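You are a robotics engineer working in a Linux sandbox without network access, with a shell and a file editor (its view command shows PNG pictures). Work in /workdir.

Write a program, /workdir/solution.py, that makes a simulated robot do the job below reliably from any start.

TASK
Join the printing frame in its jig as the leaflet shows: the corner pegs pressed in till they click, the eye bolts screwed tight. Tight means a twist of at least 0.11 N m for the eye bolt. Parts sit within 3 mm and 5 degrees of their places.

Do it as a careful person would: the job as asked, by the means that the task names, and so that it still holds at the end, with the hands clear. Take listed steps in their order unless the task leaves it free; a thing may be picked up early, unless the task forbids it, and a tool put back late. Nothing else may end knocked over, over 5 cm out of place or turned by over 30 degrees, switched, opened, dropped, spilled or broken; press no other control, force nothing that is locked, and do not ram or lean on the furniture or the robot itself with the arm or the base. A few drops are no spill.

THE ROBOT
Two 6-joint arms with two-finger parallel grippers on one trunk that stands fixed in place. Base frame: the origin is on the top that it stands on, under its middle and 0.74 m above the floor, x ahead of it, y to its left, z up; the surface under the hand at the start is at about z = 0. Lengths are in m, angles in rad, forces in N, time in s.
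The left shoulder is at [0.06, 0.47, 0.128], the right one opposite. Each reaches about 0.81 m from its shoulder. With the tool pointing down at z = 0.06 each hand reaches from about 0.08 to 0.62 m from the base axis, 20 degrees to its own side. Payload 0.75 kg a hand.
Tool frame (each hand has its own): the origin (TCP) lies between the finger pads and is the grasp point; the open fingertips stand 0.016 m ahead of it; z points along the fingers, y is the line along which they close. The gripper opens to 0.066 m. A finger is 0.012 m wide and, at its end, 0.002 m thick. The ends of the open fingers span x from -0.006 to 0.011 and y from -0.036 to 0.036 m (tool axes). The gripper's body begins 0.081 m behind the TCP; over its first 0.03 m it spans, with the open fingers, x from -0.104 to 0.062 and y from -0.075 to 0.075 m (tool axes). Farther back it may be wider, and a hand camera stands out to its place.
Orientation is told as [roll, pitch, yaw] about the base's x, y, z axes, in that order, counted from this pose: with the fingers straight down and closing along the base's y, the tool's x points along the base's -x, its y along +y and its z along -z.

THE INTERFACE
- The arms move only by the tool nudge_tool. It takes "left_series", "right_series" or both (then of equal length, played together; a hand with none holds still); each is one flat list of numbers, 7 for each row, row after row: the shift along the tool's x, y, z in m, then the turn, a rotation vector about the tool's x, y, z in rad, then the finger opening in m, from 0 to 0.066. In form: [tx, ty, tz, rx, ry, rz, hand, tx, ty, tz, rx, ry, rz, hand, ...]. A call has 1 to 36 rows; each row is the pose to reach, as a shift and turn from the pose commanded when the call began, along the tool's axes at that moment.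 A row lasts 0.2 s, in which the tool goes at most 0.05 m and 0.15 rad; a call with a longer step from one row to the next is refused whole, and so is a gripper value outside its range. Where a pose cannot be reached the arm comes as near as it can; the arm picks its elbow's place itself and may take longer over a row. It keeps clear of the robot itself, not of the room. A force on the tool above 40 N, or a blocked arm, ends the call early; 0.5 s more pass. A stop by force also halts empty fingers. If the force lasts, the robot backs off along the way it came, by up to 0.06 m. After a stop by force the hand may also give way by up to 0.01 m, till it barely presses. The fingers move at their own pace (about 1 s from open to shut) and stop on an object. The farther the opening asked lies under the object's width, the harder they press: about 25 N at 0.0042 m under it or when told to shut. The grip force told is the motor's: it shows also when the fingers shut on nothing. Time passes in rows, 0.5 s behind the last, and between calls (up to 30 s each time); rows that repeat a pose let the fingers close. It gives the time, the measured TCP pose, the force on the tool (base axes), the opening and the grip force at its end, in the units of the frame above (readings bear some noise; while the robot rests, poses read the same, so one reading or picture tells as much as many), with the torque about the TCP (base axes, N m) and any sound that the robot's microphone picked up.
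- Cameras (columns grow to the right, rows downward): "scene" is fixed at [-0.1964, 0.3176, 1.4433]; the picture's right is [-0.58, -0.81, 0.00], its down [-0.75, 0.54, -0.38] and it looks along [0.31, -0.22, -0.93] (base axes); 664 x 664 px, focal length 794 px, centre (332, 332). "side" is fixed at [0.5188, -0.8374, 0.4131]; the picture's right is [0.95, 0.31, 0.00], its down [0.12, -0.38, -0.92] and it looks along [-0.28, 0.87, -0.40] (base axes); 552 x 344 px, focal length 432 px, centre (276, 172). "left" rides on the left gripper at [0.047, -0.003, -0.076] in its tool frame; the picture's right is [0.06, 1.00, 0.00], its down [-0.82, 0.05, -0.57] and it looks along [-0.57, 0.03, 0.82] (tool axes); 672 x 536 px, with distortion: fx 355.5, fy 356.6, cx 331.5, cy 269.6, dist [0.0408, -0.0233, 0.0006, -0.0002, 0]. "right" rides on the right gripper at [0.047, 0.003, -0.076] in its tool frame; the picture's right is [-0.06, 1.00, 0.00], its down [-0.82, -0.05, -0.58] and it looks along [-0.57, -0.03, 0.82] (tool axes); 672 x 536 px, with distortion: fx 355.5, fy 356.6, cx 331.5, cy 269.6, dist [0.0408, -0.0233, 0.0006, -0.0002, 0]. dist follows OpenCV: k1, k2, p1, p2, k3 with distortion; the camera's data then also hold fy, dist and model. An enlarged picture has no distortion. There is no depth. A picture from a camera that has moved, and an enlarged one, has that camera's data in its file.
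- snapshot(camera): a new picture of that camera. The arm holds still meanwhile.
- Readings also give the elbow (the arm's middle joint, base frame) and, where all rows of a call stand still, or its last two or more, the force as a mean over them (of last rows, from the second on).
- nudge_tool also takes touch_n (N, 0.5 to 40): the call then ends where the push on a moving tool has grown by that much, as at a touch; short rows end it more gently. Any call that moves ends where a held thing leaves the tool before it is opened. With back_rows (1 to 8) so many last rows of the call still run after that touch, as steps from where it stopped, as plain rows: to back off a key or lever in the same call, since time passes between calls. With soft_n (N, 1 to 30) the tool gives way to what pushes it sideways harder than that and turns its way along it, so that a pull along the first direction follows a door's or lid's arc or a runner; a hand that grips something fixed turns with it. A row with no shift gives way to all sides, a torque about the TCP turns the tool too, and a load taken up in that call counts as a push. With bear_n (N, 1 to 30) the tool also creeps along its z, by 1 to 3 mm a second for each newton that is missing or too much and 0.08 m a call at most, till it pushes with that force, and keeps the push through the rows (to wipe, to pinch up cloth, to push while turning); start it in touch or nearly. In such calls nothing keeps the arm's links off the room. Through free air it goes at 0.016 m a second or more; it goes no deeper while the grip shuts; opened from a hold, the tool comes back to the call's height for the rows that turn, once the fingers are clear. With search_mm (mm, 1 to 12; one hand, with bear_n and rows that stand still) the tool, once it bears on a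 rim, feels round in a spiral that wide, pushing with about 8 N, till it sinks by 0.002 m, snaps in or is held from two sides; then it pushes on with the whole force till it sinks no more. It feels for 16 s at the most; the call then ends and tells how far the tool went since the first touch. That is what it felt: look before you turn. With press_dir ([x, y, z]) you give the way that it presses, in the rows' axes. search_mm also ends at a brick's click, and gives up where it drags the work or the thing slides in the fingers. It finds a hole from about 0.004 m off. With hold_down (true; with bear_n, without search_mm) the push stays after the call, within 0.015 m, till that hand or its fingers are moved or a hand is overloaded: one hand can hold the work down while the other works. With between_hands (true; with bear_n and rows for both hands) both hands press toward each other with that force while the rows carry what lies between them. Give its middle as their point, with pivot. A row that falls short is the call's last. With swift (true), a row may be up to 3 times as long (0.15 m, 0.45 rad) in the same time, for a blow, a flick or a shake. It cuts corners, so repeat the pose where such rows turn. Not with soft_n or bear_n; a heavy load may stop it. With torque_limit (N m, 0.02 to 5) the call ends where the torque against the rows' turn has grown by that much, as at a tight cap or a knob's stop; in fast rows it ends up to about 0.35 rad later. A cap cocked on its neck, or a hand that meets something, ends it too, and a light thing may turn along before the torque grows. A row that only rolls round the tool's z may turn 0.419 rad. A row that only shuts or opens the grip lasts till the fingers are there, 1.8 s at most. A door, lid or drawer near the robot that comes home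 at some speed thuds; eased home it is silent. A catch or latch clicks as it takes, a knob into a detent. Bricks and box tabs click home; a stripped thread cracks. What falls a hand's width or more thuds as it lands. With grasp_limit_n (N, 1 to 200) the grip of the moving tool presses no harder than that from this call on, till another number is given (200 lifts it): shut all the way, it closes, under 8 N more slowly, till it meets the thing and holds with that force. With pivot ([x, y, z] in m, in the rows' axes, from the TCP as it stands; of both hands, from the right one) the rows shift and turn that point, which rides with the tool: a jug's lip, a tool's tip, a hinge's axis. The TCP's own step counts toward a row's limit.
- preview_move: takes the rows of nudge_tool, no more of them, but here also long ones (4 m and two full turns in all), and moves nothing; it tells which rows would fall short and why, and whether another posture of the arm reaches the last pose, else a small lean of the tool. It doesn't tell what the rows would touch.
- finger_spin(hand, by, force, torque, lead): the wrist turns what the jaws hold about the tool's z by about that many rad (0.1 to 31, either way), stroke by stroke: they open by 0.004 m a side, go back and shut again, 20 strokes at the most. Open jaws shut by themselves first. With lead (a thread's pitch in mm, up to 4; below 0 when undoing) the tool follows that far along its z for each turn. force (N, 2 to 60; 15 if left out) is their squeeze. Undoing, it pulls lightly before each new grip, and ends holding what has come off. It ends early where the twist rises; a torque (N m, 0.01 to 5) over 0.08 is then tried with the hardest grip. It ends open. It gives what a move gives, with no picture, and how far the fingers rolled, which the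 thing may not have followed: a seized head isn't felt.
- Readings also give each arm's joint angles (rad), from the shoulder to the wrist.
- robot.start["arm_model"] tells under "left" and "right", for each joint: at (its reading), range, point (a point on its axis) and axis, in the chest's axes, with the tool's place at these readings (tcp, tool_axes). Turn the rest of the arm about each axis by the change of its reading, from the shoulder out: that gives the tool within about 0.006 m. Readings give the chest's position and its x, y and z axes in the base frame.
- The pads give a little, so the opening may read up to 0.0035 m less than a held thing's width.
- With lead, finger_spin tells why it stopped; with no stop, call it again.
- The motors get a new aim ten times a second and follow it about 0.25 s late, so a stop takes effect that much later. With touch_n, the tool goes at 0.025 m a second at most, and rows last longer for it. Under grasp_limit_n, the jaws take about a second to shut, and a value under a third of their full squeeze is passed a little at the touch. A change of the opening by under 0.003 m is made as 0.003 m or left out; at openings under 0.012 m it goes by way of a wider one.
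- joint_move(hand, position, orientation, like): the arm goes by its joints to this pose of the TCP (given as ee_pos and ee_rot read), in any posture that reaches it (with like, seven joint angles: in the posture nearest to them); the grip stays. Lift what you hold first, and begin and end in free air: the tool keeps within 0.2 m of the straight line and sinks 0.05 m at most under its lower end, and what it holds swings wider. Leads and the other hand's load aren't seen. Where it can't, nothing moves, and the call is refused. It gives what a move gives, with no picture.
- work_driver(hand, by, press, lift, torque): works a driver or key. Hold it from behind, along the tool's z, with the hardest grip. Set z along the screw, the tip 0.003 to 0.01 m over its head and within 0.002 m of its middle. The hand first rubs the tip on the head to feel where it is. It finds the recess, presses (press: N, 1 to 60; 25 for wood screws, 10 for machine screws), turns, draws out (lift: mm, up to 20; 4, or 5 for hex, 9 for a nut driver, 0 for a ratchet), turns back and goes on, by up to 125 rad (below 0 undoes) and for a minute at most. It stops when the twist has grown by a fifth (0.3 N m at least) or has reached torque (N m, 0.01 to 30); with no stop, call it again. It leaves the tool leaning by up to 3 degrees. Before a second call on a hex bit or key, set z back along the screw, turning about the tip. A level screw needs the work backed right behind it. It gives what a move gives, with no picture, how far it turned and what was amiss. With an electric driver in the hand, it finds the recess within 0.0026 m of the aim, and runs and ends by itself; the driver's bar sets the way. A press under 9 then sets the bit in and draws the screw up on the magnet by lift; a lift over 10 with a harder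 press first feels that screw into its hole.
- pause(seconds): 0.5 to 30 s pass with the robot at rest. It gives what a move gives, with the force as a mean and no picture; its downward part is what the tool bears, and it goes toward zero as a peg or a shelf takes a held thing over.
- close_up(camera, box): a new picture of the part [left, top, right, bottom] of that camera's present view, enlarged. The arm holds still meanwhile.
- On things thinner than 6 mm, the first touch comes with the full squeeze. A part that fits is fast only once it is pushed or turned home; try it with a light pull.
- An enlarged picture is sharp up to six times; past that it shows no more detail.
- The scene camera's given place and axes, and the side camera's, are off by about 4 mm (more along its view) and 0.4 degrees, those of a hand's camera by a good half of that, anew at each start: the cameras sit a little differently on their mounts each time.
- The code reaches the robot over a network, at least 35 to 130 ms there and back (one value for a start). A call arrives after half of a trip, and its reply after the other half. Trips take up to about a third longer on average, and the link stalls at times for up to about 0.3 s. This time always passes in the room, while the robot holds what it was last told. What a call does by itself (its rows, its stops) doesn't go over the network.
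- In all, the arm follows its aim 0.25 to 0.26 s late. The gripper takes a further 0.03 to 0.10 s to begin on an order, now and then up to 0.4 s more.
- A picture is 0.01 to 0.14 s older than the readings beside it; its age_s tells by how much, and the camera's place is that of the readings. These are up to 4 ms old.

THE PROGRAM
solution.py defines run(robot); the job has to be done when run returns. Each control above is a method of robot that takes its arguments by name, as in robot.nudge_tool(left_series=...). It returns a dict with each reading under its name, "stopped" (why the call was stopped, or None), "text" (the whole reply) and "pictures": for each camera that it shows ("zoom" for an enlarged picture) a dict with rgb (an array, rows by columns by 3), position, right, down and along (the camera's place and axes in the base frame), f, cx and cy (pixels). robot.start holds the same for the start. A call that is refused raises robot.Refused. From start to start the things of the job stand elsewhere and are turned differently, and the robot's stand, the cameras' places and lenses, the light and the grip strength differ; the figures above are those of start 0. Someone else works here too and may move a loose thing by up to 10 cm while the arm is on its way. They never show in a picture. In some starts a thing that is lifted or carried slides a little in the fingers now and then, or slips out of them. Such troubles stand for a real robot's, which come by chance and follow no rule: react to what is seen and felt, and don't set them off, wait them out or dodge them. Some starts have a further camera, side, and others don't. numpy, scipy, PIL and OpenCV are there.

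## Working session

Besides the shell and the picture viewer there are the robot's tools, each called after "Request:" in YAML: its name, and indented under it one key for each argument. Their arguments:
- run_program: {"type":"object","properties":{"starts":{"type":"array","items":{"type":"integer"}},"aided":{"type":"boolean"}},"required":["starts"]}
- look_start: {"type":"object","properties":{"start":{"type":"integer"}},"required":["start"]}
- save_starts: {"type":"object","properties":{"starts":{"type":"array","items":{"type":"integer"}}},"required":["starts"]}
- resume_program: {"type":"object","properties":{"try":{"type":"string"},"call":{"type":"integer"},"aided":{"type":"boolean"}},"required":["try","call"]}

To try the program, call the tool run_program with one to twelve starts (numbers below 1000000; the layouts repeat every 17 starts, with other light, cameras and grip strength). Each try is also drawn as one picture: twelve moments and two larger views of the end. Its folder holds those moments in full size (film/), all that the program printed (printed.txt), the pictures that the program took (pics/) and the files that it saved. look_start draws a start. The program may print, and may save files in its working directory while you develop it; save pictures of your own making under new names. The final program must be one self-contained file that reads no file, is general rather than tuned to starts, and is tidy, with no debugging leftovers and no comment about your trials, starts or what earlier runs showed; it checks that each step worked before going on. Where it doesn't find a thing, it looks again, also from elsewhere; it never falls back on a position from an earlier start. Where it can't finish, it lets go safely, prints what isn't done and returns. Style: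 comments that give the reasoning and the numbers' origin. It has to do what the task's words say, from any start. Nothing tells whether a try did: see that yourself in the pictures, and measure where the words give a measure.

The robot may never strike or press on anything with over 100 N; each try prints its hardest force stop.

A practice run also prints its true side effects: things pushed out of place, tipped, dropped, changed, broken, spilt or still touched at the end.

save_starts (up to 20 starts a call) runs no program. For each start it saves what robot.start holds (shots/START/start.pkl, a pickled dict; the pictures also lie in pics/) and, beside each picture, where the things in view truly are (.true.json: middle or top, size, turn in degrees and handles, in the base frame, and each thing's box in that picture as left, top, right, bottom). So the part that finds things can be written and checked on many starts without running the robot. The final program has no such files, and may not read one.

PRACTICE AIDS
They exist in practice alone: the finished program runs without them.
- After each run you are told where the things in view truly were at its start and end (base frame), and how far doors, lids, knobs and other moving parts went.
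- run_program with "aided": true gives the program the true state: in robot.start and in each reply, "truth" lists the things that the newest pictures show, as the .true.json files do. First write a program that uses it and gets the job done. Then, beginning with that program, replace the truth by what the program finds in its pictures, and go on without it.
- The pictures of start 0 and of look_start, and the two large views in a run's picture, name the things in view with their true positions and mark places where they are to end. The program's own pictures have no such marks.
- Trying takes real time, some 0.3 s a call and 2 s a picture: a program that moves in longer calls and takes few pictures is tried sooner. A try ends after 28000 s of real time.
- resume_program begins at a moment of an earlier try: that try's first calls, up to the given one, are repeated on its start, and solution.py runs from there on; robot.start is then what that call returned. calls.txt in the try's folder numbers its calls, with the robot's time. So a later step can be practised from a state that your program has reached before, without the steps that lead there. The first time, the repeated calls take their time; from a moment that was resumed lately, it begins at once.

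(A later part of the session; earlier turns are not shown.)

```bash
cd /workdir/dev; cp ../data/parts_v10/h_arm.py parts/h_arm.py; ./py build.py final; ./py lint.py; cp -r parts ../data/parts_v11; cp ../solution.py ../data/solution_v11.py; wc -l ../solution.py; cat parts/l_job.py
```

```text
unused run
2757 ../solution.py


# ---------------------------------------------------------------- the job

TIGHT = 0.3  # N m as read: well over the 0.11 asked, as up to 0.1 of the wrist's friction is in it
PATIENCE = 12  # setbacks at one step before the job is given up


class Place:
    """Where one part belongs (as drawn, and as last seen), the part once it is there, and whether
    it has been made fast."""

    def __init__(self, name, kind, T):
        self.name, self.kind, self.drawn, self.T = name, kind, T, T
        self.thing, self.fast, self.turns = None, False, 0.0

    def holds(self, T):
        """Whether a bar at T has both ends within 2.8 mm of this place, either way round."""
        ends = SHAPES[self.kind].holes[:2, :3]
        misses = [norm(carry(T, ends[::way]) - carry(self.T, ends), axis=1) for way in (1, -1)]
        return T[2, 2] > 0.99 and np.max(misses, 1).min() < 0.0028


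def places(J):
    """The leaflet's steps, for a jig at J. Each bar goes halfway between its stop and its mates."""
    sides = (("left", -1), ("right", 1))
    yield Place("dark long bar", "dark bar", J @ flat(0, 0.0753, BOARD, 0))
    yield Place("pale long bar", "pale bar", J @ flat(0, -0.0753, BOARD, 0))
    for side, x in sides:
        yield Place(f"{side} short bar", "short bar", J @ flat(0.1053 * x, 0, BOARD, np.pi / 2))
    for (side, x), (end, y) in itertools.product(sides, (("far", 1), ("near", -1))):
        yield Place(f"{end} {side} peg", "peg", J @ shift((0.105 * x, 0.075 * y, TOP)))
    for side, x in sides:
        yield Place(f"{side} eye bolt", "bolt", J @ shift((0.05 * x, 0.075, TOP)))


def standing(point):
    return [flat(*point, yaw) for yaw in headings(15)]


class Job(Handler):
    def __init__(self, robot):
        super().__init__(robot)
        self.places = []

    def prepare(self):
        plan = self.survey()
        self.room.chart(plan)
        self.whole.T[:3, 3] = plan.eye
        self.room.spot(plan)
        self.room.finish_chart()
        for arm in self.arms:
            self.calibrate(arm)
        self.places = list(places(self.room.jig.T))
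        self.search([])

    def loose(self, *kinds):
        return [thing for thing in self.room.of_kind(*kinds) if not thing.mounted]

    def part_for(self, place):
        if not self.loose(place.kind):
            self.room.refuted.clear()  # one of those may have been right after all
            raise Setback(f"a {place.kind} is missing")
        return min(self.loose(place.kind), key=lambda thing: norm(thing.middle - place.T[:3, 3]))

    def goals(self, place):
        if place.kind in SMALL:
            return standing(place.T[:3, 3] - Z * SHAPES[place.kind].ENTRY)
        return [place.T, place.T @ flat(0, 0, 0, np.pi)]

    # ---- bars

    def clear(self, place, but):
        """Move off the jig what lies in a bar's way, or would be too near it to be picked up."""
        bar = Thing(place.kind, place.T)
        for thing in self.loose(*{other.kind for other in self.places}):
            points = thing.points[self.room.ground.board_distance(thing.points) < -0.005]
            margin = 0.03 if thing.kind in SMALL else 0.012
            if thing is not but and (bar.distance(points) < margin).any():
                planner = Planner(self.room, self.arms, thing)
                goals = [T for to in self.places if to.kind == thing.kind for T in self.goals(to)]
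                self.lay_down(self.take(thing, lambda: planner.by_stopover(goals)))

    def lay_bar(self, place):
        thing, goals = self.part_for(place), self.goals(place)
        if not place.holds(thing.T):
            self.clear(place, thing)
            hold, _ = self.bring(self.fetch(thing, goals), goals)
            self.seat_bar(hold.arm, hold.goal)
            self.let_go(hold.arm, hold.release)
            thing.T = hold.goal
            self.examine(hold.arm, thing)
        if not place.holds(thing.T):
            raise Setback(f"the {place.name} has come to lie beside its place")
        place.thing, place.fast, thing.mounted = thing, True, True

    # ---- pegs

    def sight_hole(self, place, views, held):
        """Correct a place by its hole's dark rim: the frame has 2 mm of play in the jig."""
        views = [view.without(held.bodies(), 3) for view in views]
        T, met, sighted = Rims([(0, 0, 0, held.shape.HOLE)]).fit(place.T, views, LEVEL)
        if met > 0.7 and sighted > 0.5:
            place.T = shift(T[:3, 3])

    def aim_at_hole(self, place, hold):
        """Get the held peg or bolt into its hole, deep enough to stay there by itself.

        A bolt has to be within 0.7 mm of the middle. On the rim its tip skids away from the
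        wrist, so it is aimed 0.5 mm short; each miss that is seen moves the aim by 0.4 of itself.
        """
        arm, thing, aside = hold.arm, hold.arm.held, np.zeros(3)
        bolt = thing.kind == "bolt"
        for _ in range(8 if bolt else 3):
            hold, views = self.bring(hold, self.goals(place))
            self.sight_hole(place, views, thing)
            hole = place.T[:3, 3]
            aim = hole + bolt * (aside + 0.0005 * unit((views[0].eye - hole) * (1, 1, 0)))
            try:
                if self.insert(arm, pose(hold.goal[:3, :3], aim - Z * thing.shape.ENTRY)):
                    break
            except Setback:  # it may be caught in the hole, so it isn't pulled: a look will tell
                break
            aside = np.clip(aside + (hole - thing.T[:3, 3]) * (0.4, 0.4, 0), -0.0018, 0.0018)
        else:
            raise Setback(f"the {place.name} won't go into its hole")
        self.let_go(arm, hold.release)

    def set_small(self, place):
        """Stand a peg or a bolt in its hole, unless one is found standing there."""
        holes = np.array(self.room.holes())[:, :3]
        place.T = shift(holes[norm(holes - place.T[:3, 3], axis=1).argmin()])
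        thing = self.part_for(place)
        if thing.T[2, 2] < 0.97 or norm(thing.T[:2, 3] - place.T[:2, 3]) > 0.004:
            hold = self.fetch(thing, self.goals(place))
            if thing.kind == "bolt":
                self.check_hold(hold.arm)
                self.stand_up(hold.arm)
            self.aim_at_hole(place, hold)
        height = np.clip(thing.T[2, 3] - TOP, -thing.shape.SHANK, -0.004) + TOP
        thing.T = flat(*place.T[:2, 3], height, heading(thing.T[:3, 0]))
        place.thing, thing.mounted = thing, True

    def confirm(self, arm, place):
        """See that the part does stand in its hole, and how."""
        thing, hole = place.thing, place.T[:2, 3]
        start = flat(*hole, thing.T[2, 3], heading(thing.T[:3, 0]))
        T, merit, _ = thing.shape.fit_standing(start, self.views(arm, thing))
        if merit < 0.8 or norm(carry(T, Z * thing.shape.HEAD)[:2] - hole) > 0.005:
            self.dismiss(thing, "doesn't stand in its hole")
        thing.T = T

    def clicked(self):
        """Whether more clicks have been heard than there are pegs known to be home."""
        home = sum(place.fast for place in self.places if place.kind == "peg")
        return sum(arm.clicks for arm in self.arms) > home

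    def press(self, place):
        """Press a peg home with the shut fingers, harder and harder until it is heard to click.

        It stands 6 mm proud on its catch, but 10 mm if it is caught on the lower bar. A push
        outside its axis would cant it and lever up the short bar's other end. So the hand leans,
        and the fingertips' low corner, 5 mm from their middle, goes 1.5 mm inside the axis.
        """
        thing, planner = place.thing, Planner(self.room, self.arms, place.thing)
        top, J = place.T[:3, 3] + Z * (Peg.LENGTH - Peg.SHANK), self.room.jig.T
        spot = carry(J, carry(inv(J), top) * (1, 1 - 0.0015 / 0.075, 1))
        poses = [(arm, upright(spot, yaw, tilt) @ shift(-X * 0.005))
                 for arm in self.arms for yaw in headings(30) for tilt in (0.1, 0.2, 0.3)]
        arm, H = min(poses, key=lambda way: planner.strain(*way) + 0.1 * self.room.tries(way[1]))
        self.room.tried.append(H)
        self.use(arm)
        arm.opening = 0.03
        arm.travel(above(H))
        self.confirm(arm, place)
        for _ in range(3):
            arm.grip(0)
            arm.settle(above(H, 0.02), 0.001)
            arm.lower(H)
            for force in (12, 17, 21, 24, 27, 29, 31, 33, 35, 37, 39):
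                proud = arm.push(H, force)
                most = 15 if proud > 0.0095 else 34  # the robot stops at 40 N
                if self.clicked() or arm.reply["stopped"] or arm.read("force")[2] > most:
                    break
            if self.clicked():  # that comes up to 1.5 mm before the head is down
                proud = arm.push(H, min(force, 20))
            arm.step(above(H, max(proud, 0) + 0.008), free=False)
            place.fast = self.clicked() and abs(proud) < 0.003
            if place.fast:
                thing.T = shift(top - Z * Peg.LENGTH)
                break
            if proud > 0.0085:
                self.coax(arm, pose(H[:3, :3], top + Z * proud))
        arm.step(above(H))
        if not place.fast:  # the other pegs go first, which may bring its bars into line
            self.places.sort(key=lambda other: (other.kind == "bolt", other is place))
            raise Setback(f"the {place.name} won't go home")

    def coax(self, arm, top):
        """Take a caught peg by its head and feel round for the lower bar's hole."""
        arm.grip(0.03)
        arm.settle(above(top, -0.009), 0.001)
        arm.grip(0)
        height = arm.hand[2, 3]
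        for _ in range(3):
            if arm.hand[2, 3] > height - 0.0025:
                arm.feel(5, 3)
        arm.grip(0.03)
        arm.step(above(top, 0.01), free=False)

    # ---- bolts

    def swing_path(self, arm, tip, outward, lean):
        """Poses of the hand that bring the held bolt's tip to a wall, leaning by that much, and
        keep it there while the bolt comes upright."""
        excess = swing_angle(arm.in_hand) - SWUNG
        end = flat(*tip, heading(outward * excess) + np.pi / 2)
        lean = np.clip(excess, -lean, lean)
        path = [shift(-(outward + Z) * 0.003 * left) @ end @ pose(turn(X * left * lean))
                @ inv(swung(arm.in_hand, SWUNG + left * excess))
                for left in np.linspace(1, 0, 3 + int(abs(excess) / 0.25))]
        return [shift(outward * 0.008) @ path[0]] + path

    def stand_up(self, arm):
        """Swing a bolt, held by the rim of its eye, to point along the fingers: its tip is set
        against a side of the frame, which the jig holds, and the hand goes round it."""
        ways = []
        bars = [thing for thing in self.room.things if thing.mounted and thing.kind not in SMALL]
        alongs, leans = (0, 0.025, -0.025), (0.7, 0.85, 1.0)
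        for bar, side, along, lean in itertools.product(bars, (1, -1), alongs, leans):
            tip = carry(bar.T, (along, side * (WIDTH / 2 + 0.0027), BAR - 0.008))
            outward = side * bar.T[:3, 1]
            path = self.swing_path(arm, tip, outward, lean)
            poses = [above(path[0]), *path, above(path[-1])]
            ease = min(map(arm.ease, poses))
            if ease > 0:
                joints = np.array([arm.true.solve(H) for H in poses])
                room = self.room.clearance(np.vstack([arm.balls(q) for q in joints]))
                if room > 0.005 and np.abs(np.diff(joints, axis=0)).max() < 0.5:
                    worth = min(ease, 0.4) - 0.3 * lean - norm(tip - arm.hand[:3, 3]) / 2
                    ways.append((worth, path, outward))
        if not ways:
            raise Setback("there is no room to stand a bolt up")
        _, path, outward = max(ways, key=lambda way: way[0])
        arm.travel(above(path[0]))
        arm.look()
        for H in [above(path[0], 0.015), *path]:
            arm.step(H, free=False)
        trim = arm.trim.copy()  # what is learnt while pushing sideways doesn't hold in free air
        arm.settle(path[-1], 0.0007)
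        arm.trim, arm.in_hand = trim, swung(arm.in_hand)
        arm.step(shift(outward * 0.004) @ path[-1], free=False)
        arm.rise(0.03)

    def screw(self, place):
        """Turn a standing bolt home by half turns, holding its eye by the faces.

        Its thread has a pitch of 1 mm, so the last 6.5 mm of its shank take some 13 strokes.
        """
        thing, hole = place.thing, place.T[:3, 3]
        arm = max(self.arms, key=lambda arm: arm.ease(upright(hole + 0.04 * Z, 0)))
        first, last, limit = -2.0, np.pi - 2.0, 2.9  # rolls of the wrist: a stroke, and its reserve

        def at(roll, z):
            H = upright((*hole[:2], z), 0)
            return H @ pose(turn(Z * (roll - arm.reach(H @ OFF_AXIS)[5]))) @ OFF_AXIS

        def twist():
            return abs(arm.read("wrist_torque")[2])

        def facing():
            """The first roll at which the fingers face the eye."""
            roll = arm.reach(upright(hole + 0.02 * Z, 0))[5] - heading(thing.T[:3, 0])
            return first - 0.3 + (roll - first + 0.3) % np.pi

        self.use(arm)
        arm.opening = 0.04  # the open fingers go round the eye
        arm.travel(at(facing() + 1, hole[2] + 0.05))
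        self.confirm(arm, place)
        z, lowest = (tip + EyeBolt.HEAD - 0.003 for tip in (thing.T[2, 3], hole[2] - EyeBolt.SHANK))
        arm.step(at(facing(), hole[2] + 0.04))
        for _ in range(22):
            roll = facing()
            arm.step(at(roll, z), free=False)
            arm.settle(at(roll, z), 0.001)
            if not 0.002 < arm.grip(0) < 0.009:
                self.dismiss(thing, "isn't between the fingers")
            # A call's aim scatters with its turn, so the hand is centred anew twice on the way.
            for goal in np.linspace(roll, last, 2 + int((last - roll) / 1.2))[1:]:
                arm.step(at(arm.q[5], z - 0.001), free=False)
                count = 2 + int(abs(goal - arm.aim[5]) / 0.1)
                rows = np.linspace(arm.aim, np.r_[arm.aim[:5], goal], count)
                if arm.send(rows[1:], torque_limit=0.1)["stopped"] or twist() > 0.13:
                    break
            # The twist grows over the last 0.4 rad, and then the collar stands on its seat.
            for ahead, goal in enumerate(np.arange(arm.q[5], limit, 0.025)[1:]):
                if not (arm.reply["stopped"] or 0 < ahead < 6 or twist() > 0.1) or place.fast:
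                    break
                arm.step(at(goal, z - 0.001), free=False)
                place.fast = twist() > TIGHT
            turns = (arm.q[5] - roll) / (2 * np.pi)
            z, place.turns = max(lowest, z - turns * 0.001), place.turns + turns
            thing.T = flat(*hole[:2], z + 0.003 - EyeBolt.HEAD, heading(arm.hand[:3, 0]))
            arm.grip(0.04)
            if place.fast:
                break
        arm.rise(0.025)
        place.fast = place.fast and place.turns > 4
        if not place.fast:
            raise Setback(f"the {place.name} isn't home and tight after {place.turns:.1f} turns")

    # ---- the whole

    def work(self):
        for place in self.places:
            if place.thing not in self.room.things:
                place.thing, place.fast = None, False
                (self.set_small if place.kind in SMALL else self.lay_bar)(place)
            if not place.fast:
                (self.press if place.kind == "peg" else self.screw)(place)

    def inspect(self):
        """A last look, with the hands clear: the head of each peg and bolt has to show within
        3 mm of its place. That vouches for the bars too, which they go through."""
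        self.use(None)
        view = self.scene_of(self.room.jig)
        for place in self.places:
            if place.kind in SMALL:
                head, views = place.thing.shape.head, [self.room.sight(view, place.thing)]
                starts = place.thing.T, pose(place.thing.T[:3, :3], place.drawn[:3, 3])
                starts[1][2, 3] -= place.thing.shape.SHANK
                T, merit, sighted = best_of(head.fit(start, views, LEVEL) for start in starts)
                there = merit > 0.6 and norm(gap(T, place.drawn)[:2]) < 0.003
                place.fast = there or sighted < 0.3


def run(robot):
    job, setbacks = Job(robot), collections.Counter()
    try:
        while max(setbacks.values(), default=0) < PATIENCE:
            try:
                (job.recover if job.places else job.prepare)()
                job.work()
                job.inspect()
                break
            except (Setback, ValueError, IndexError, cv2.error) as setback:  # or a fit has failed
                print(f"Setback: {setback}.")
                setbacks[sum(place.fast for place in job.places)] += 1
    finally:
        job.retire()
    left = [place.name for place in job.places if not place.fast]
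    if left or not job.places:
        print(f"Not done: {', '.join(left) or 'all of it'}.")
    else:
        print("The frame is joined.")
```

Request:
run_program:
  starts: [300,301,302,303,304,305,306,307,308,309,310,311]

```text
start 300: the program ran to its end; ended at 1356 s after 1126 calls; force stops 0; side effects: none; picture: runs/045_start300/film.png
truly, at the start (base frame, m): pale long bar middle [0.376, 0.294, 0.012], turned -6.0 degrees; dark long bar middle [0.305, 0.375, 0.012], turned 0.0 degrees; short bar middle [0.149, 0.016, 0.012], turned 173.0 degrees; short bar middle [0.166, -0.276, 0.012], turned 11.0 degrees; corner peg middle [0.467, -0.227, 0.008], turned 12.0 degrees; corner peg middle [0.485, -0.292, 0.008], turned -42.0 degrees; corner peg middle [0.261, -0.101, 0.008], turned 98.0 degrees; corner peg middle [0.474, 0.033, 0.008], turned 49.0 degrees; eye bolt middle [0.325, 0.081, 0.019], turned 27.0 degrees; eye bolt middle [0.24, 0.441, 0.007], turned -134.0 degrees; peg holder middle [0.335, -0.27, 0.015], turned -90.0 degrees; frame leaflet middle [0.634, 0.077, 0.133], turned -95.0 degrees; eye bolt holder middle [0.335, 0.47, 0.012], turned -90.0 degrees
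truly, at the end (base frame, m): pale long bar middle [0.261, 0.099, 0.024], turned -90.0 degrees; dark long bar middle [0.411, 0.099, 0.024], turned 90.0 degrees; short bar middle [0.336, 0.204, 0.024], turned 90.0 degrees; short bar middle [0.335, -0.006, 0.024], turned 90.0 degrees; corner peg middle [0.41, -0.006, 0.031], turned -169.0 degrees; corner peg middle [0.261, -0.006, 0.031], turned 120.0 degrees; corner peg middle [0.261, 0.204, 0.031], turned -93.0 degrees; corner peg middle [0.411, 0.204, 0.031], turned -98.0 degrees; eye bolt middle [0.411, 0.149, 0.046], turned 89.0 degrees; eye bolt middle [0.41, 0.049, 0.046], turned 0.0 degrees; eye bolt holder middle [0.335, 0.47, 0.012], turned -90.0 degrees; peg holder middle [0.335, -0.27, 0.015], turned -90.0 degrees; lid middle [0.67, -0.51, 0.081], turned -80.0 degrees; empty brown ink tub middle [0.67, -0.51, 0.041], turned -80.0 degrees
Setback: a peg has tipped in the fingers.
The frame is joined.

start 301: the program ran to its end; ended at 2166 s after 1323 calls; force stops 0; side effects: none; picture: runs/045_start301/film.png
truly, at the start (base frame, m): pale long bar middle [0.328, 0.285, 0.012], turned 167.0 degrees; dark long bar middle [0.282, 0.366, 0.012], turned -1.0 degrees; short bar middle [0.345, -0.133, 0.012], turned -92.0 degrees; short bar middle [0.356, -0.232, 0.012], turned 82.0 degrees; corner peg middle [0.132, -0.239, 0.008], turned 160.0 degrees; corner peg middle [0.373, -0.36, 0.008], turned 134.0 degrees; corner peg middle [0.201, -0.274, 0.008], turned -161.0 degrees; corner peg middle [0.439, -0.035, 0.008], turned 81.0 degrees; eye bolt middle [0.232, 0.148, 0.019], turned 128.0 degrees; frame leaflet middle [0.581, 0.029, 0.133], turned -91.0 degrees; peg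 holder middle [0.285, -0.32, 0.015], turned -90.0 degrees; eye bolt holder middle [0.273, 0.465, 0.012], turned -76.0 degrees
truly, at the end (base frame, m): pale long bar middle [0.21, 0.051, 0.024], turned 90.0 degrees; dark long bar middle [0.36, 0.05, 0.024], turned 89.0 degrees; short bar middle [0.285, 0.156, 0.024], turned -90.0 degrees; short bar middle [0.284, -0.054, 0.024], turned -90.0 degrees; corner peg middle [0.21, 0.156, 0.031], turned -50.0 degrees; corner peg middle [0.209, -0.054, 0.031], turned 175.0 degrees; corner peg middle [0.359, -0.055, 0.031], turned 132.0 degrees; corner peg middle [0.361, 0.155, 0.031], turned -86.0 degrees; eye bolt middle [0.36, 0.1, 0.046], turned 166.0 degrees; eye bolt middle [0.359, 0.0, 0.046], turned -106.0 degrees; eye bolt holder middle [0.273, 0.465, 0.012], turned -76.0 degrees; peg holder middle [0.285, -0.32, 0.015], turned -90.0 degrees; lid middle [0.62, -0.56, 0.081], turned -80.0 degrees; empty brown ink tub middle [0.62, -0.56, 0.041], turned -80.0 degrees
Setback: the fingers missed a bolt.
Setback: a bolt has slipped from the fingers.
Setback: a bolt won't lie still.
Setback: the fingers missed a bolt.
Setback: a bolt isn't where it was.
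Setback: a bolt has slipped from the fingers.
The frame is joined.

start 302: the program ran to its end; ended at 1507 s after 1049 calls; force stops 0; side effects: none; picture: runs/045_start302/film.png
truly, at the start (base frame, m): pale long bar middle [0.184, 0.238, 0.012], turned -2.0 degrees; dark long bar middle [0.328, 0.33, 0.012], turned -6.0 degrees; short bar middle [0.385, -0.416, 0.012], turned 97.0 degrees; short bar middle [0.484, -0.225, 0.012], turned -92.0 degrees; corner peg middle [0.227, -0.243, 0.008], turned -31.0 degrees; corner peg middle [0.156, -0.327, 0.008], turned -94.0 degrees; corner peg middle [0.271, -0.267, 0.008], turned 18.0 degrees; corner peg middle [0.279, -0.196, 0.008], turned -91.0 degrees; eye bolt middle [0.38, 0.211, 0.007], turned -75.0 degrees; eye bolt middle [0.229, 0.152, 0.019], turned -111.0 degrees; frame leaflet middle [0.559, 0.04, 0.133], turned -92.0 degrees; peg holder middle [0.285, -0.32, 0.015], turned -90.0 degrees; eye bolt holder middle [0.285, 0.42, 0.012], turned -90.0 degrees
truly, at the end (base frame, m): pale long bar middle [0.21, 0.05, 0.024], turned 90.0 degrees; dark long bar middle [0.36, 0.05, 0.024], turned -91.0 degrees; short bar middle [0.284, -0.055, 0.024], turned 90.0 degrees; short bar middle [0.286, 0.155, 0.024], turned -90.0 degrees; corner peg middle [0.21, 0.155, 0.031], turned -84.0 degrees; corner peg middle [0.209, -0.055, 0.031], turned 124.0 degrees; corner peg middle [0.359, -0.055, 0.031], turned 133.0 degrees; corner peg middle [0.361, 0.155, 0.031], turned -96.0 degrees; eye bolt middle [0.36, 0.1, 0.046], turned 43.0 degrees; eye bolt middle [0.359, 0.0, 0.046], turned -1.0 degrees; eye bolt holder middle [0.285, 0.42, 0.012], turned -90.0 degrees; peg holder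 middle [0.285, -0.32, 0.015], turned -90.0 degrees; lid middle [0.62, -0.56, 0.081], turned -80.0 degrees; empty brown ink tub middle [0.62, -0.56, 0.041], turned -80.0 degrees
The frame is joined.

start 303: the program ran to its end; ended at 1645 s after 1273 calls; force stops 0; side effects: none; picture: runs/045_start303/film.png
truly, at the start (base frame, m): pale long bar middle [0.185, 0.301, 0.012], turned -165.0 degrees; dark long bar middle [0.469, 0.374, 0.012], turned -168.0 degrees; short bar middle [0.25, -0.183, 0.012], turned 80.0 degrees; short bar middle [0.525, -0.324, 0.012], turned 5.0 degrees; corner peg middle [0.503, -0.109, 0.008], turned -56.0 degrees; corner peg middle [0.214, 0.045, 0.015], turned -168.0 degrees; corner peg middle [0.172, -0.303, 0.008], turned 110.0 degrees; corner peg middle [0.222, -0.066, 0.008], turned -37.0 degrees; eye bolt middle [0.373, 0.568, 0.007], turned -95.0 degrees; eye bolt middle [0.46, 0.476, 0.007], turned 145.0 degrees; eye bolt holder middle [0.335, 0.47, 0.012], turned -90.0 degrees; peg holder middle [0.335, -0.27, 0.015], turned -90.0 degrees; frame leaflet middle [0.631, 0.063, 0.133], turned -91.0 degrees
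truly, at the end (base frame, m): pale long bar middle [0.259, 0.101, 0.024], turned 90.0 degrees; dark long bar middle [0.409, 0.101, 0.024], turned 90.0 degrees; short bar middle [0.334, 0.206, 0.024], turned -90.0 degrees; short bar middle [0.334, -0.004, 0.024], turned -90.0 degrees; corner peg middle [0.408, -0.004, 0.031], turned -167.0 degrees; corner peg middle [0.409, 0.206, 0.031], turned 70.0 degrees; corner peg middle [0.259, -0.004, 0.031], turned -136.0 degrees; corner peg middle [0.259, 0.206, 0.031], turned 87.0 degrees; eye bolt middle [0.409, 0.051, 0.046], turned 0.0 degrees; eye bolt middle [0.409, 0.151, 0.046], turned -2.0 degrees; eye bolt holder middle [0.335, 0.47, 0.012], turned -90.0 degrees; peg holder middle [0.335, -0.27, 0.015], turned -90.0 degrees; lid middle [0.67, -0.51, 0.081], turned -80.0 degrees; empty brown ink tub middle [0.67, -0.51, 0.041], turned -80.0 degrees
Setback: a pale bar has slipped from the fingers.
Setback: a short bar has slipped from the fingers.
Setback: a bolt has slipped from the fingers.
The frame is joined.

start 304: the program ran to its end; ended at 1514 s after 1190 calls; force stops 0; side effects: none; picture: runs/045_start304/film.png
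truly, at the start (base frame, m): pale long bar middle [0.526, 0.427, 0.012], turned -121.0 degrees; dark long bar middle [0.256, 0.625, 0.012], turned -14.0 degrees; short bar middle [0.376, -0.063, 0.012], turned -34.0 degrees; short bar middle [0.168, -0.327, 0.012], turned -106.0 degrees; corner peg middle [0.156, -0.127, 0.008], turned 87.0 degrees; corner peg middle [0.29, -0.248, 0.008], turned -59.0 degrees; corner peg middle [0.12, -0.06, 0.008], turned 107.0 degrees; corner peg middle [0.329, -0.318, 0.008], turned -103.0 degrees; eye bolt middle [0.115, 0.33, 0.007], turned -118.0 degrees; eye bolt middle [0.389, 0.1, 0.019], turned -35.0 degrees; peg holder middle [0.252, -0.212, 0.015], turned -78.0 degrees; eye bolt holder middle [0.285, 0.52, 0.012], turned -90.0 degrees; frame leaflet middle [0.593, 0.068, 0.133], turned -88.0 degrees
truly, at the end (base frame, m): pale long bar middle [0.21, 0.151, 0.024], turned 90.0 degrees; dark long bar middle [0.361, 0.149, 0.024], turned 90.0 degrees; short bar middle [0.286, 0.255, 0.024], turned -91.0 degrees; short bar middle [0.285, 0.045, 0.024], turned 89.0 degrees; corner peg middle [0.21, 0.256, 0.031], turned -104.0 degrees; corner peg middle [0.361, 0.044, 0.031], turned 156.0 degrees; corner peg middle [0.361, 0.254, 0.031], turned 92.0 degrees; corner peg middle [0.21, 0.046, 0.031], turned 179.0 degrees; eye bolt middle [0.361, 0.099, 0.046], turned 104.0 degrees; eye bolt middle [0.361, 0.199, 0.046], turned -1.0 degrees; eye bolt holder middle [0.285, 0.52, 0.012], turned -90.0 degrees; lid middle [0.62, -0.46, 0.081], turned -80.0 degrees; empty brown ink tub middle [0.62, -0.46, 0.041], turned -80.0 degrees; peg holder middle [0.252, -0.212, 0.015], turned -78.0 degrees
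Setback: a pale bar has slipped from the fingers.
The frame is joined.

start 305: the program ran to its end; ended at 1666 s after 1162 calls; force stops 0; side effects: none; picture: runs/045_start305/film.png
truly, at the start (base frame, m): pale long bar middle [0.309, 0.363, 0.012], turned 0.0 degrees; dark long bar middle [0.465, 0.434, 0.012], turned 175.0 degrees; short bar middle [0.262, -0.097, 0.012], turned -90.0 degrees; short bar middle [0.123, -0.297, 0.012], turned 95.0 degrees; corner peg middle [0.421, -0.204, 0.008], turned 85.0 degrees; corner peg middle [0.241, -0.275, 0.008], turned -114.0 degrees; corner peg middle [0.435, 0.032, 0.008], turned 153.0 degrees; corner peg middle [0.362, -0.303, 0.008], turned 88.0 degrees; eye bolt middle [0.387, 0.566, 0.007], turned 39.0 degrees; eye bolt middle [0.348, 0.195, 0.019], turned 149.0 degrees; eye bolt holder middle [0.285, 0.52, 0.012], turned -90.0 degrees; peg holder middle [0.285, -0.22, 0.015], turned -90.0 degrees; frame leaflet middle [0.601, 0.168, 0.133], turned -90.0 degrees
truly, at the end (base frame, m): pale long bar middle [0.21, 0.151, 0.024], turned 90.0 degrees; dark long bar middle [0.36, 0.151, 0.024], turned 90.0 degrees; short bar middle [0.285, 0.256, 0.024], turned -90.0 degrees; short bar middle [0.284, 0.046, 0.024], turned -90.0 degrees; corner peg middle [0.21, 0.256, 0.031], turned -99.0 degrees; corner peg middle [0.359, 0.046, 0.031], turned 171.0 degrees; corner peg middle [0.361, 0.256, 0.031], turned 81.0 degrees; corner peg middle [0.209, 0.046, 0.031], turned -179.0 degrees; eye bolt middle [0.36, 0.101, 0.046], turned 14.0 degrees; eye bolt middle [0.36, 0.201, 0.046], turned -1.0 degrees; eye bolt holder middle [0.285, 0.52, 0.012], turned -90.0 degrees;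 lid middle [0.62, -0.46, 0.081], turned -80.0 degrees; peg holder middle [0.285, -0.219, 0.015], turned -90.0 degrees; empty brown ink tub middle [0.62, -0.46, 0.041], turned -80.0 degrees; frame leaflet middle [0.601, 0.168, 0.133], turned -90.0 degrees
Setback: the right short bar has come to lie beside its place.
The frame is joined.

start 306: the program ran to its end; ended at 2043 s after 1362 calls; force stops 0; side effects: none; picture: runs/045_start306/film.png
truly, at the start (base frame, m): pale long bar middle [0.223, 0.27, 0.012], turned 6.0 degrees; dark long bar middle [0.315, 0.394, 0.012], turned 0.0 degrees; short bar middle [0.297, -0.387, 0.012], turned -95.0 degrees; short bar middle [0.297, -0.127, 0.012], turned 55.0 degrees; corner peg middle [0.407, -0.278, 0.008], turned -36.0 degrees; corner peg middle [0.414, -0.03, 0.008], turned 23.0 degrees; corner peg middle [0.13, -0.183, 0.008], turned -117.0 degrees; corner peg middle [0.302, -0.218, 0.008], turned 6.0 degrees; eye bolt middle [0.325, 0.518, 0.007], turned -46.0 degrees; eye bolt middle [0.268, 0.337, 0.007], turned -46.0 degrees; peg holder middle [0.285, -0.27, 0.015], turned -90.0 degrees; frame leaflet middle [0.574, 0.197, 0.133], turned -84.0 degrees; eye bolt holder middle [0.251, 0.482, 0.012], turned -68.0 degrees
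truly, at the end (base frame, m): pale long bar middle [0.21, 0.1, 0.024], turned 90.0 degrees; dark long bar middle [0.36, 0.1, 0.024], turned 89.0 degrees; short bar middle [0.284, -0.005, 0.024], turned -90.0 degrees; short bar middle [0.286, 0.205, 0.024], turned 90.0 degrees; corner peg middle [0.209, -0.005, 0.031], turned 7.0 degrees; corner peg middle [0.361, 0.205, 0.031], turned 157.0 degrees; corner peg middle [0.211, 0.205, 0.031], turned -111.0 degrees; corner peg middle [0.359, -0.005, 0.031], turned 114.0 degrees; eye bolt middle [0.359, 0.05, 0.046], turned -179.0 degrees; eye bolt middle [0.36, 0.15, 0.046], turned 135.0 degrees; eye bolt holder middle [0.25, 0.481, 0.012], turned -68.0 degrees; peg holder middle [0.285, -0.271, 0.015], turned -90.0 degrees; lid middle [0.62, -0.51, 0.081], turned -80.0 degrees; empty brown ink tub middle [0.62, -0.51, 0.041], turned -80.0 degrees; frame leaflet middle [0.574, 0.197, 0.133], turned -84.0 degrees
Setback: the far right peg won't go home.
Setback: a peg doesn't stand in its hole.
Setback: a bolt has slipped from the fingers.
Setback: there is no room to stand a bolt up.
The frame is joined.

start 307: the program ran to its end; ended at 1488 s after 1020 calls; force stops 0; side effects: none; picture: runs/045_start307/film.png
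truly, at the start (base frame, m): pale long bar middle [0.227, 0.207, 0.012], turned 179.0 degrees; dark long bar middle [0.272, 0.298, 0.012], turned 6.0 degrees; short bar middle [0.365, -0.206, 0.012], turned -92.0 degrees; short bar middle [0.278, -0.273, 0.012], turned -99.0 degrees; corner peg middle [0.196, -0.148, 0.008], turned 42.0 degrees; corner peg middle [0.474, -0.381, 0.008], turned -36.0 degrees; corner peg middle [0.213, -0.109, 0.014], turned -178.0 degrees; corner peg middle [0.229, -0.16, 0.008], turned -108.0 degrees; eye bolt middle [0.291, -0.072, 0.019], turned 26.0 degrees; eye bolt middle [0.286, 0.446, 0.007], turned 160.0 degrees; peg holder middle [0.335, -0.37, 0.015], turned -90.0 degrees; frame leaflet middle [0.581, -0.008, 0.133], turned -89.0 degrees; eye bolt holder middle [0.335, 0.37, 0.012], turned -90.0 degrees
truly, at the end (base frame, m): pale long bar middle [0.26, 0.0, 0.024], turned 90.0 degrees; dark long bar middle [0.41, -0.001, 0.024], turned -91.0 degrees; short bar middle [0.336, 0.105, 0.024], turned 90.0 degrees; short bar middle [0.334, -0.105, 0.024], turned -90.0 degrees; corner peg middle [0.408, -0.106, 0.031], turned 150.0 degrees; corner peg middle [0.259, -0.105, 0.031], turned -99.0 degrees; corner peg middle [0.26, 0.105, 0.031], turned -70.0 degrees; corner peg middle [0.411, 0.104, 0.031], turned -24.0 degrees; eye bolt middle [0.41, 0.049, 0.046], turned 165.0 degrees; eye bolt middle [0.409, -0.051, 0.046], turned 0.0 degrees; peg holder middle [0.335, -0.37, 0.015], turned -90.0 degrees; eye bolt holder middle [0.335, 0.37, 0.012], turned -90.0 degrees; lid middle [0.67, -0.61, 0.081], turned -80.0 degrees; empty brown ink tub middle [0.67, -0.61, 0.041], turned -80.0 degrees
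The frame is joined.

start 308: the program ran to its end; ended at 1530 s after 1179 calls; force stops 0; side effects: none; picture: runs/045_start308/film.png
truly, at the start (base frame, m): pale long bar middle [0.234, 0.162, 0.012], turned 176.0 degrees; dark long bar middle [0.305, 0.246, 0.012], turned -2.0 degrees; short bar middle [0.143, -0.201, 0.012], turned -114.0 degrees; short bar middle [0.03, -0.316, 0.012], turned 77.0 degrees; corner peg middle [0.328, -0.288, 0.008], turned -31.0 degrees; corner peg middle [0.281, -0.463, 0.008], turned 77.0 degrees; corner peg middle [0.455, -0.375, 0.008], turned -99.0 degrees; corner peg middle [0.325, -0.471, 0.008], turned 143.0 degrees; eye bolt middle [0.393, 0.196, 0.007], turned -83.0 degrees; eye bolt middle [0.317, 0.097, 0.015], turned 153.0 degrees; frame leaflet middle [0.583, -0.116, 0.133], turned -87.0 degrees; peg holder middle [0.285, -0.42, 0.015], turned -90.0 degrees; eye bolt holder middle [0.285, 0.32, 0.012], turned -90.0 degrees
truly, at the end (base frame, m): pale long bar middle [0.21, -0.049, 0.024], turned 90.0 degrees; dark long bar middle [0.36, -0.05, 0.024], turned 89.0 degrees; short bar middle [0.286, 0.055, 0.024], turned -90.0 degrees; short bar middle [0.284, -0.155, 0.024], turned 90.0 degrees; corner peg middle [0.361, 0.055, 0.031], turned -172.0 degrees; corner peg middle [0.209, -0.154, 0.031], turned 11.0 degrees; corner peg middle [0.21, 0.056, 0.031], turned 149.0 degrees; corner peg middle [0.359, -0.155, 0.031], turned 148.0 degrees; eye bolt middle [0.359, -0.1, 0.046], turned 0.0 degrees; eye bolt middle [0.36, 0.0, 0.046], turned -2.0 degrees; peg holder middle [0.285, -0.42, 0.015], turned -90.0 degrees; eye bolt holder middle [0.285, 0.32, 0.012], turned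 -90.0 degrees; lid middle [0.62, -0.66, 0.081], turned -80.0 degrees; empty brown ink tub middle [0.62, -0.66, 0.041], turned -80.0 degrees; frame leaflet middle [0.583, -0.116, 0.133], turned -87.0 degrees
Setback: a short bar won't go into the jig.
The frame is joined.

start 309: the program ran to its end; ended at 1656 s after 1203 calls; force stops 0; side effects: none; picture: runs/045_start309/film.png
truly, at the start (base frame, m): pale long bar middle [0.318, 0.215, 0.012], turned -1.0 degrees; dark long bar middle [0.335, 0.292, 0.012], turned 11.0 degrees; short bar middle [0.101, -0.287, 0.012], turned 79.0 degrees; short bar middle [0.47, -0.274, 0.012], turned 81.0 degrees; corner peg middle [0.381, -0.179, 0.008], turned -150.0 degrees; corner peg middle [0.299, -0.182, 0.008], turned -80.0 degrees; corner peg middle [0.333, -0.433, 0.008], turned -125.0 degrees; corner peg middle [0.427, -0.464, 0.008], turned -17.0 degrees; eye bolt middle [0.279, 0.158, 0.009], turned 54.0 degrees; eye bolt middle [0.349, -0.026, 0.019], turned -2.0 degrees; peg holder middle [0.335, -0.37, 0.015], turned -90.0 degrees; frame leaflet middle [0.589, 0.02, 0.133], turned -91.0 degrees; eye bolt holder middle [0.335, 0.37, 0.012], turned -90.0 degrees; lid middle [0.67, -0.61, 0.081], turned -80.0 degrees
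truly, at the end (base frame, m): pale long bar middle [0.26, 0.0, 0.024], turned -90.0 degrees; dark long bar middle [0.41, 0.0, 0.024], turned -91.0 degrees; short bar middle [0.334, -0.105, 0.024], turned 90.0 degrees; short bar middle [0.335, 0.105, 0.024], turned -90.0 degrees; corner peg middle [0.411, 0.105, 0.031], turned -81.0 degrees; corner peg middle [0.26, 0.105, 0.031], turned -50.0 degrees; corner peg middle [0.408, -0.105, 0.031], turned -33.0 degrees; corner peg middle [0.259, -0.105, 0.031], turned 135.0 degrees; eye bolt middle [0.409, -0.05, 0.046], turned 0.0 degrees; eye bolt middle [0.41, 0.05, 0.046], turned 164.0 degrees; peg holder middle [0.335, -0.37, 0.015], turned -90.0 degrees; eye bolt holder middle [0.335, 0.37, 0.012], turned -90.0 degrees; lid middle [0.67, -0.61, 0.081], turned -80.0 degrees; empty brown ink tub middle [0.67, -0.61, 0.041], turned -80.0 degrees
Setback: a bolt has slipped from the fingers.
Setback: a bolt has slipped from the fingers.
The frame is joined.

start 310: the program ran to its end; ended at 2581 s after 1968 calls; force stops 0; side effects: none; picture: runs/045_start310/film.png
truly, at the start (base frame, m): pale long bar middle [0.187, 0.095, 0.012], turned -172.0 degrees; dark long bar middle [0.52, 0.189, 0.012], turned -6.0 degrees; short bar middle [0.173, -0.294, 0.012], turned -142.0 degrees; short bar middle [0.449, -0.357, 0.012], turned 1.0 degrees; corner peg middle [0.392, -0.327, 0.008], turned 67.0 degrees; corner peg middle [0.218, -0.477, 0.008], turned 169.0 degrees; corner peg middle [0.27, -0.571, 0.008], turned -106.0 degrees; corner peg middle [0.311, -0.323, 0.008], turned -45.0 degrees; eye bolt middle [0.433, 0.277, 0.007], turned -131.0 degrees; eye bolt middle [0.428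, 0.061, 0.011], turned 0.0 degrees; peg holder middle [0.331, -0.504, 0.015], turned -92.0 degrees; eye bolt holder middle [0.335, 0.27, 0.012], turned -90.0 degrees; frame leaflet middle [0.611, -0.183, 0.133], turned -90.0 degrees
truly, at the end (base frame, m): pale long bar middle [0.261, -0.1, 0.024], turned -90.0 degrees; dark long bar middle [0.41, -0.099, 0.024], turned -90.0 degrees; short bar middle [0.336, 0.005, 0.024], turned 90.0 degrees; short bar middle [0.335, -0.205, 0.024], turned -90.0 degrees; corner peg middle [0.411, 0.006, 0.031], turned -171.0 degrees; corner peg middle [0.41, -0.204, 0.031], turned -150.0 degrees; corner peg middle [0.26, -0.205, 0.031], turned 95.0 degrees; corner peg middle [0.261, 0.005, 0.031], turned -172.0 degrees; eye bolt middle [0.41, -0.149, 0.046], turned 44.0 degrees; eye bolt middle [0.411, -0.049, 0.046], turned -1.0 degrees; peg holder middle [0.334, -0.506, 0.015], turned -91.0 degrees; eye bolt holder middle [0.335, 0.27, 0.012], turned -90.0 degrees; frame leaflet middle [0.611, -0.183, 0.133], turned -90.0 degrees; lid middle [0.67, -0.71, 0.081], turned -80.0 degrees
Setback: a short bar won't go into the jig.
Setback: a short bar isn't where it was.
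Setback: a short bar won't go into the jig.
Setback: a short bar won't go into the jig.
Setback: a short bar won't go into the jig.
Setback: a peg had to be drawn into the open.
Setback: a peg had to be drawn into the open.
Setback: something is in the way beside a peg.
Setback: something is in the way beside a peg.
The frame is joined.

start 311: the program ran to its end; ended at 1507 s after 1058 calls; force stops 0; side effects: none; picture: runs/045_start311/film.png
truly, at the start (base frame, m): pale long bar middle [0.362, 0.29, 0.012], turned -2.0 degrees; dark long bar middle [0.371, 0.389, 0.012], turned -11.0 degrees; short bar middle [0.474, 0.036, 0.012], turned -176.0 degrees; short bar middle [0.158, -0.332, 0.012], turned -103.0 degrees; corner peg middle [0.204, 0.054, 0.008], turned -77.0 degrees; corner peg middle [0.352, -0.133, 0.008], turned 67.0 degrees; corner peg middle [0.128, -0.197, 0.008], turned 12.0 degrees; corner peg middle [0.376, -0.337, 0.008], turned 33.0 degrees; eye bolt middle [0.397, 0.053, 0.019], turned 118.0 degrees; eye bolt middle [0.209, 0.174, 0.009], turned 172.0 degrees; peg holder middle [0.217, -0.219, 0.015], turned -82.0 degrees; frame leaflet middle [0.634, 0.058, 0.133], turned -95.0 degrees; eye bolt holder middle [0.335, 0.47, 0.012], turned -90.0 degrees
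truly, at the end (base frame, m): pale long bar middle [0.261, 0.1, 0.024], turned -90.0 degrees; dark long bar middle [0.411, 0.099, 0.024], turned 90.0 degrees; short bar middle [0.336, 0.205, 0.024], turned -90.0 degrees; short bar middle [0.336, -0.005, 0.024], turned 89.0 degrees; corner peg middle [0.411, 0.204, 0.031], turned -130.0 degrees; corner peg middle [0.261, 0.205, 0.031], turned -112.0 degrees; corner peg middle [0.261, -0.005, 0.031], turned 153.0 degrees; corner peg middle [0.411, -0.006, 0.031], turned -154.0 degrees; eye bolt middle [0.411, 0.149, 0.046], turned 122.0 degrees; eye bolt middle [0.411, 0.049, 0.046], turned 0.0 degrees; eye bolt holder middle [0.335, 0.47, 0.012], turned -90.0 degrees; peg holder middle [0.217, -0.219, 0.015], turned -82.0 degrees; lid middle [0.67, -0.51, 0.081], turned -80.0 degrees; empty brown ink tub middle [0.67, -0.51, 0.041], turned -80.0 degrees
The frame is joined.
```

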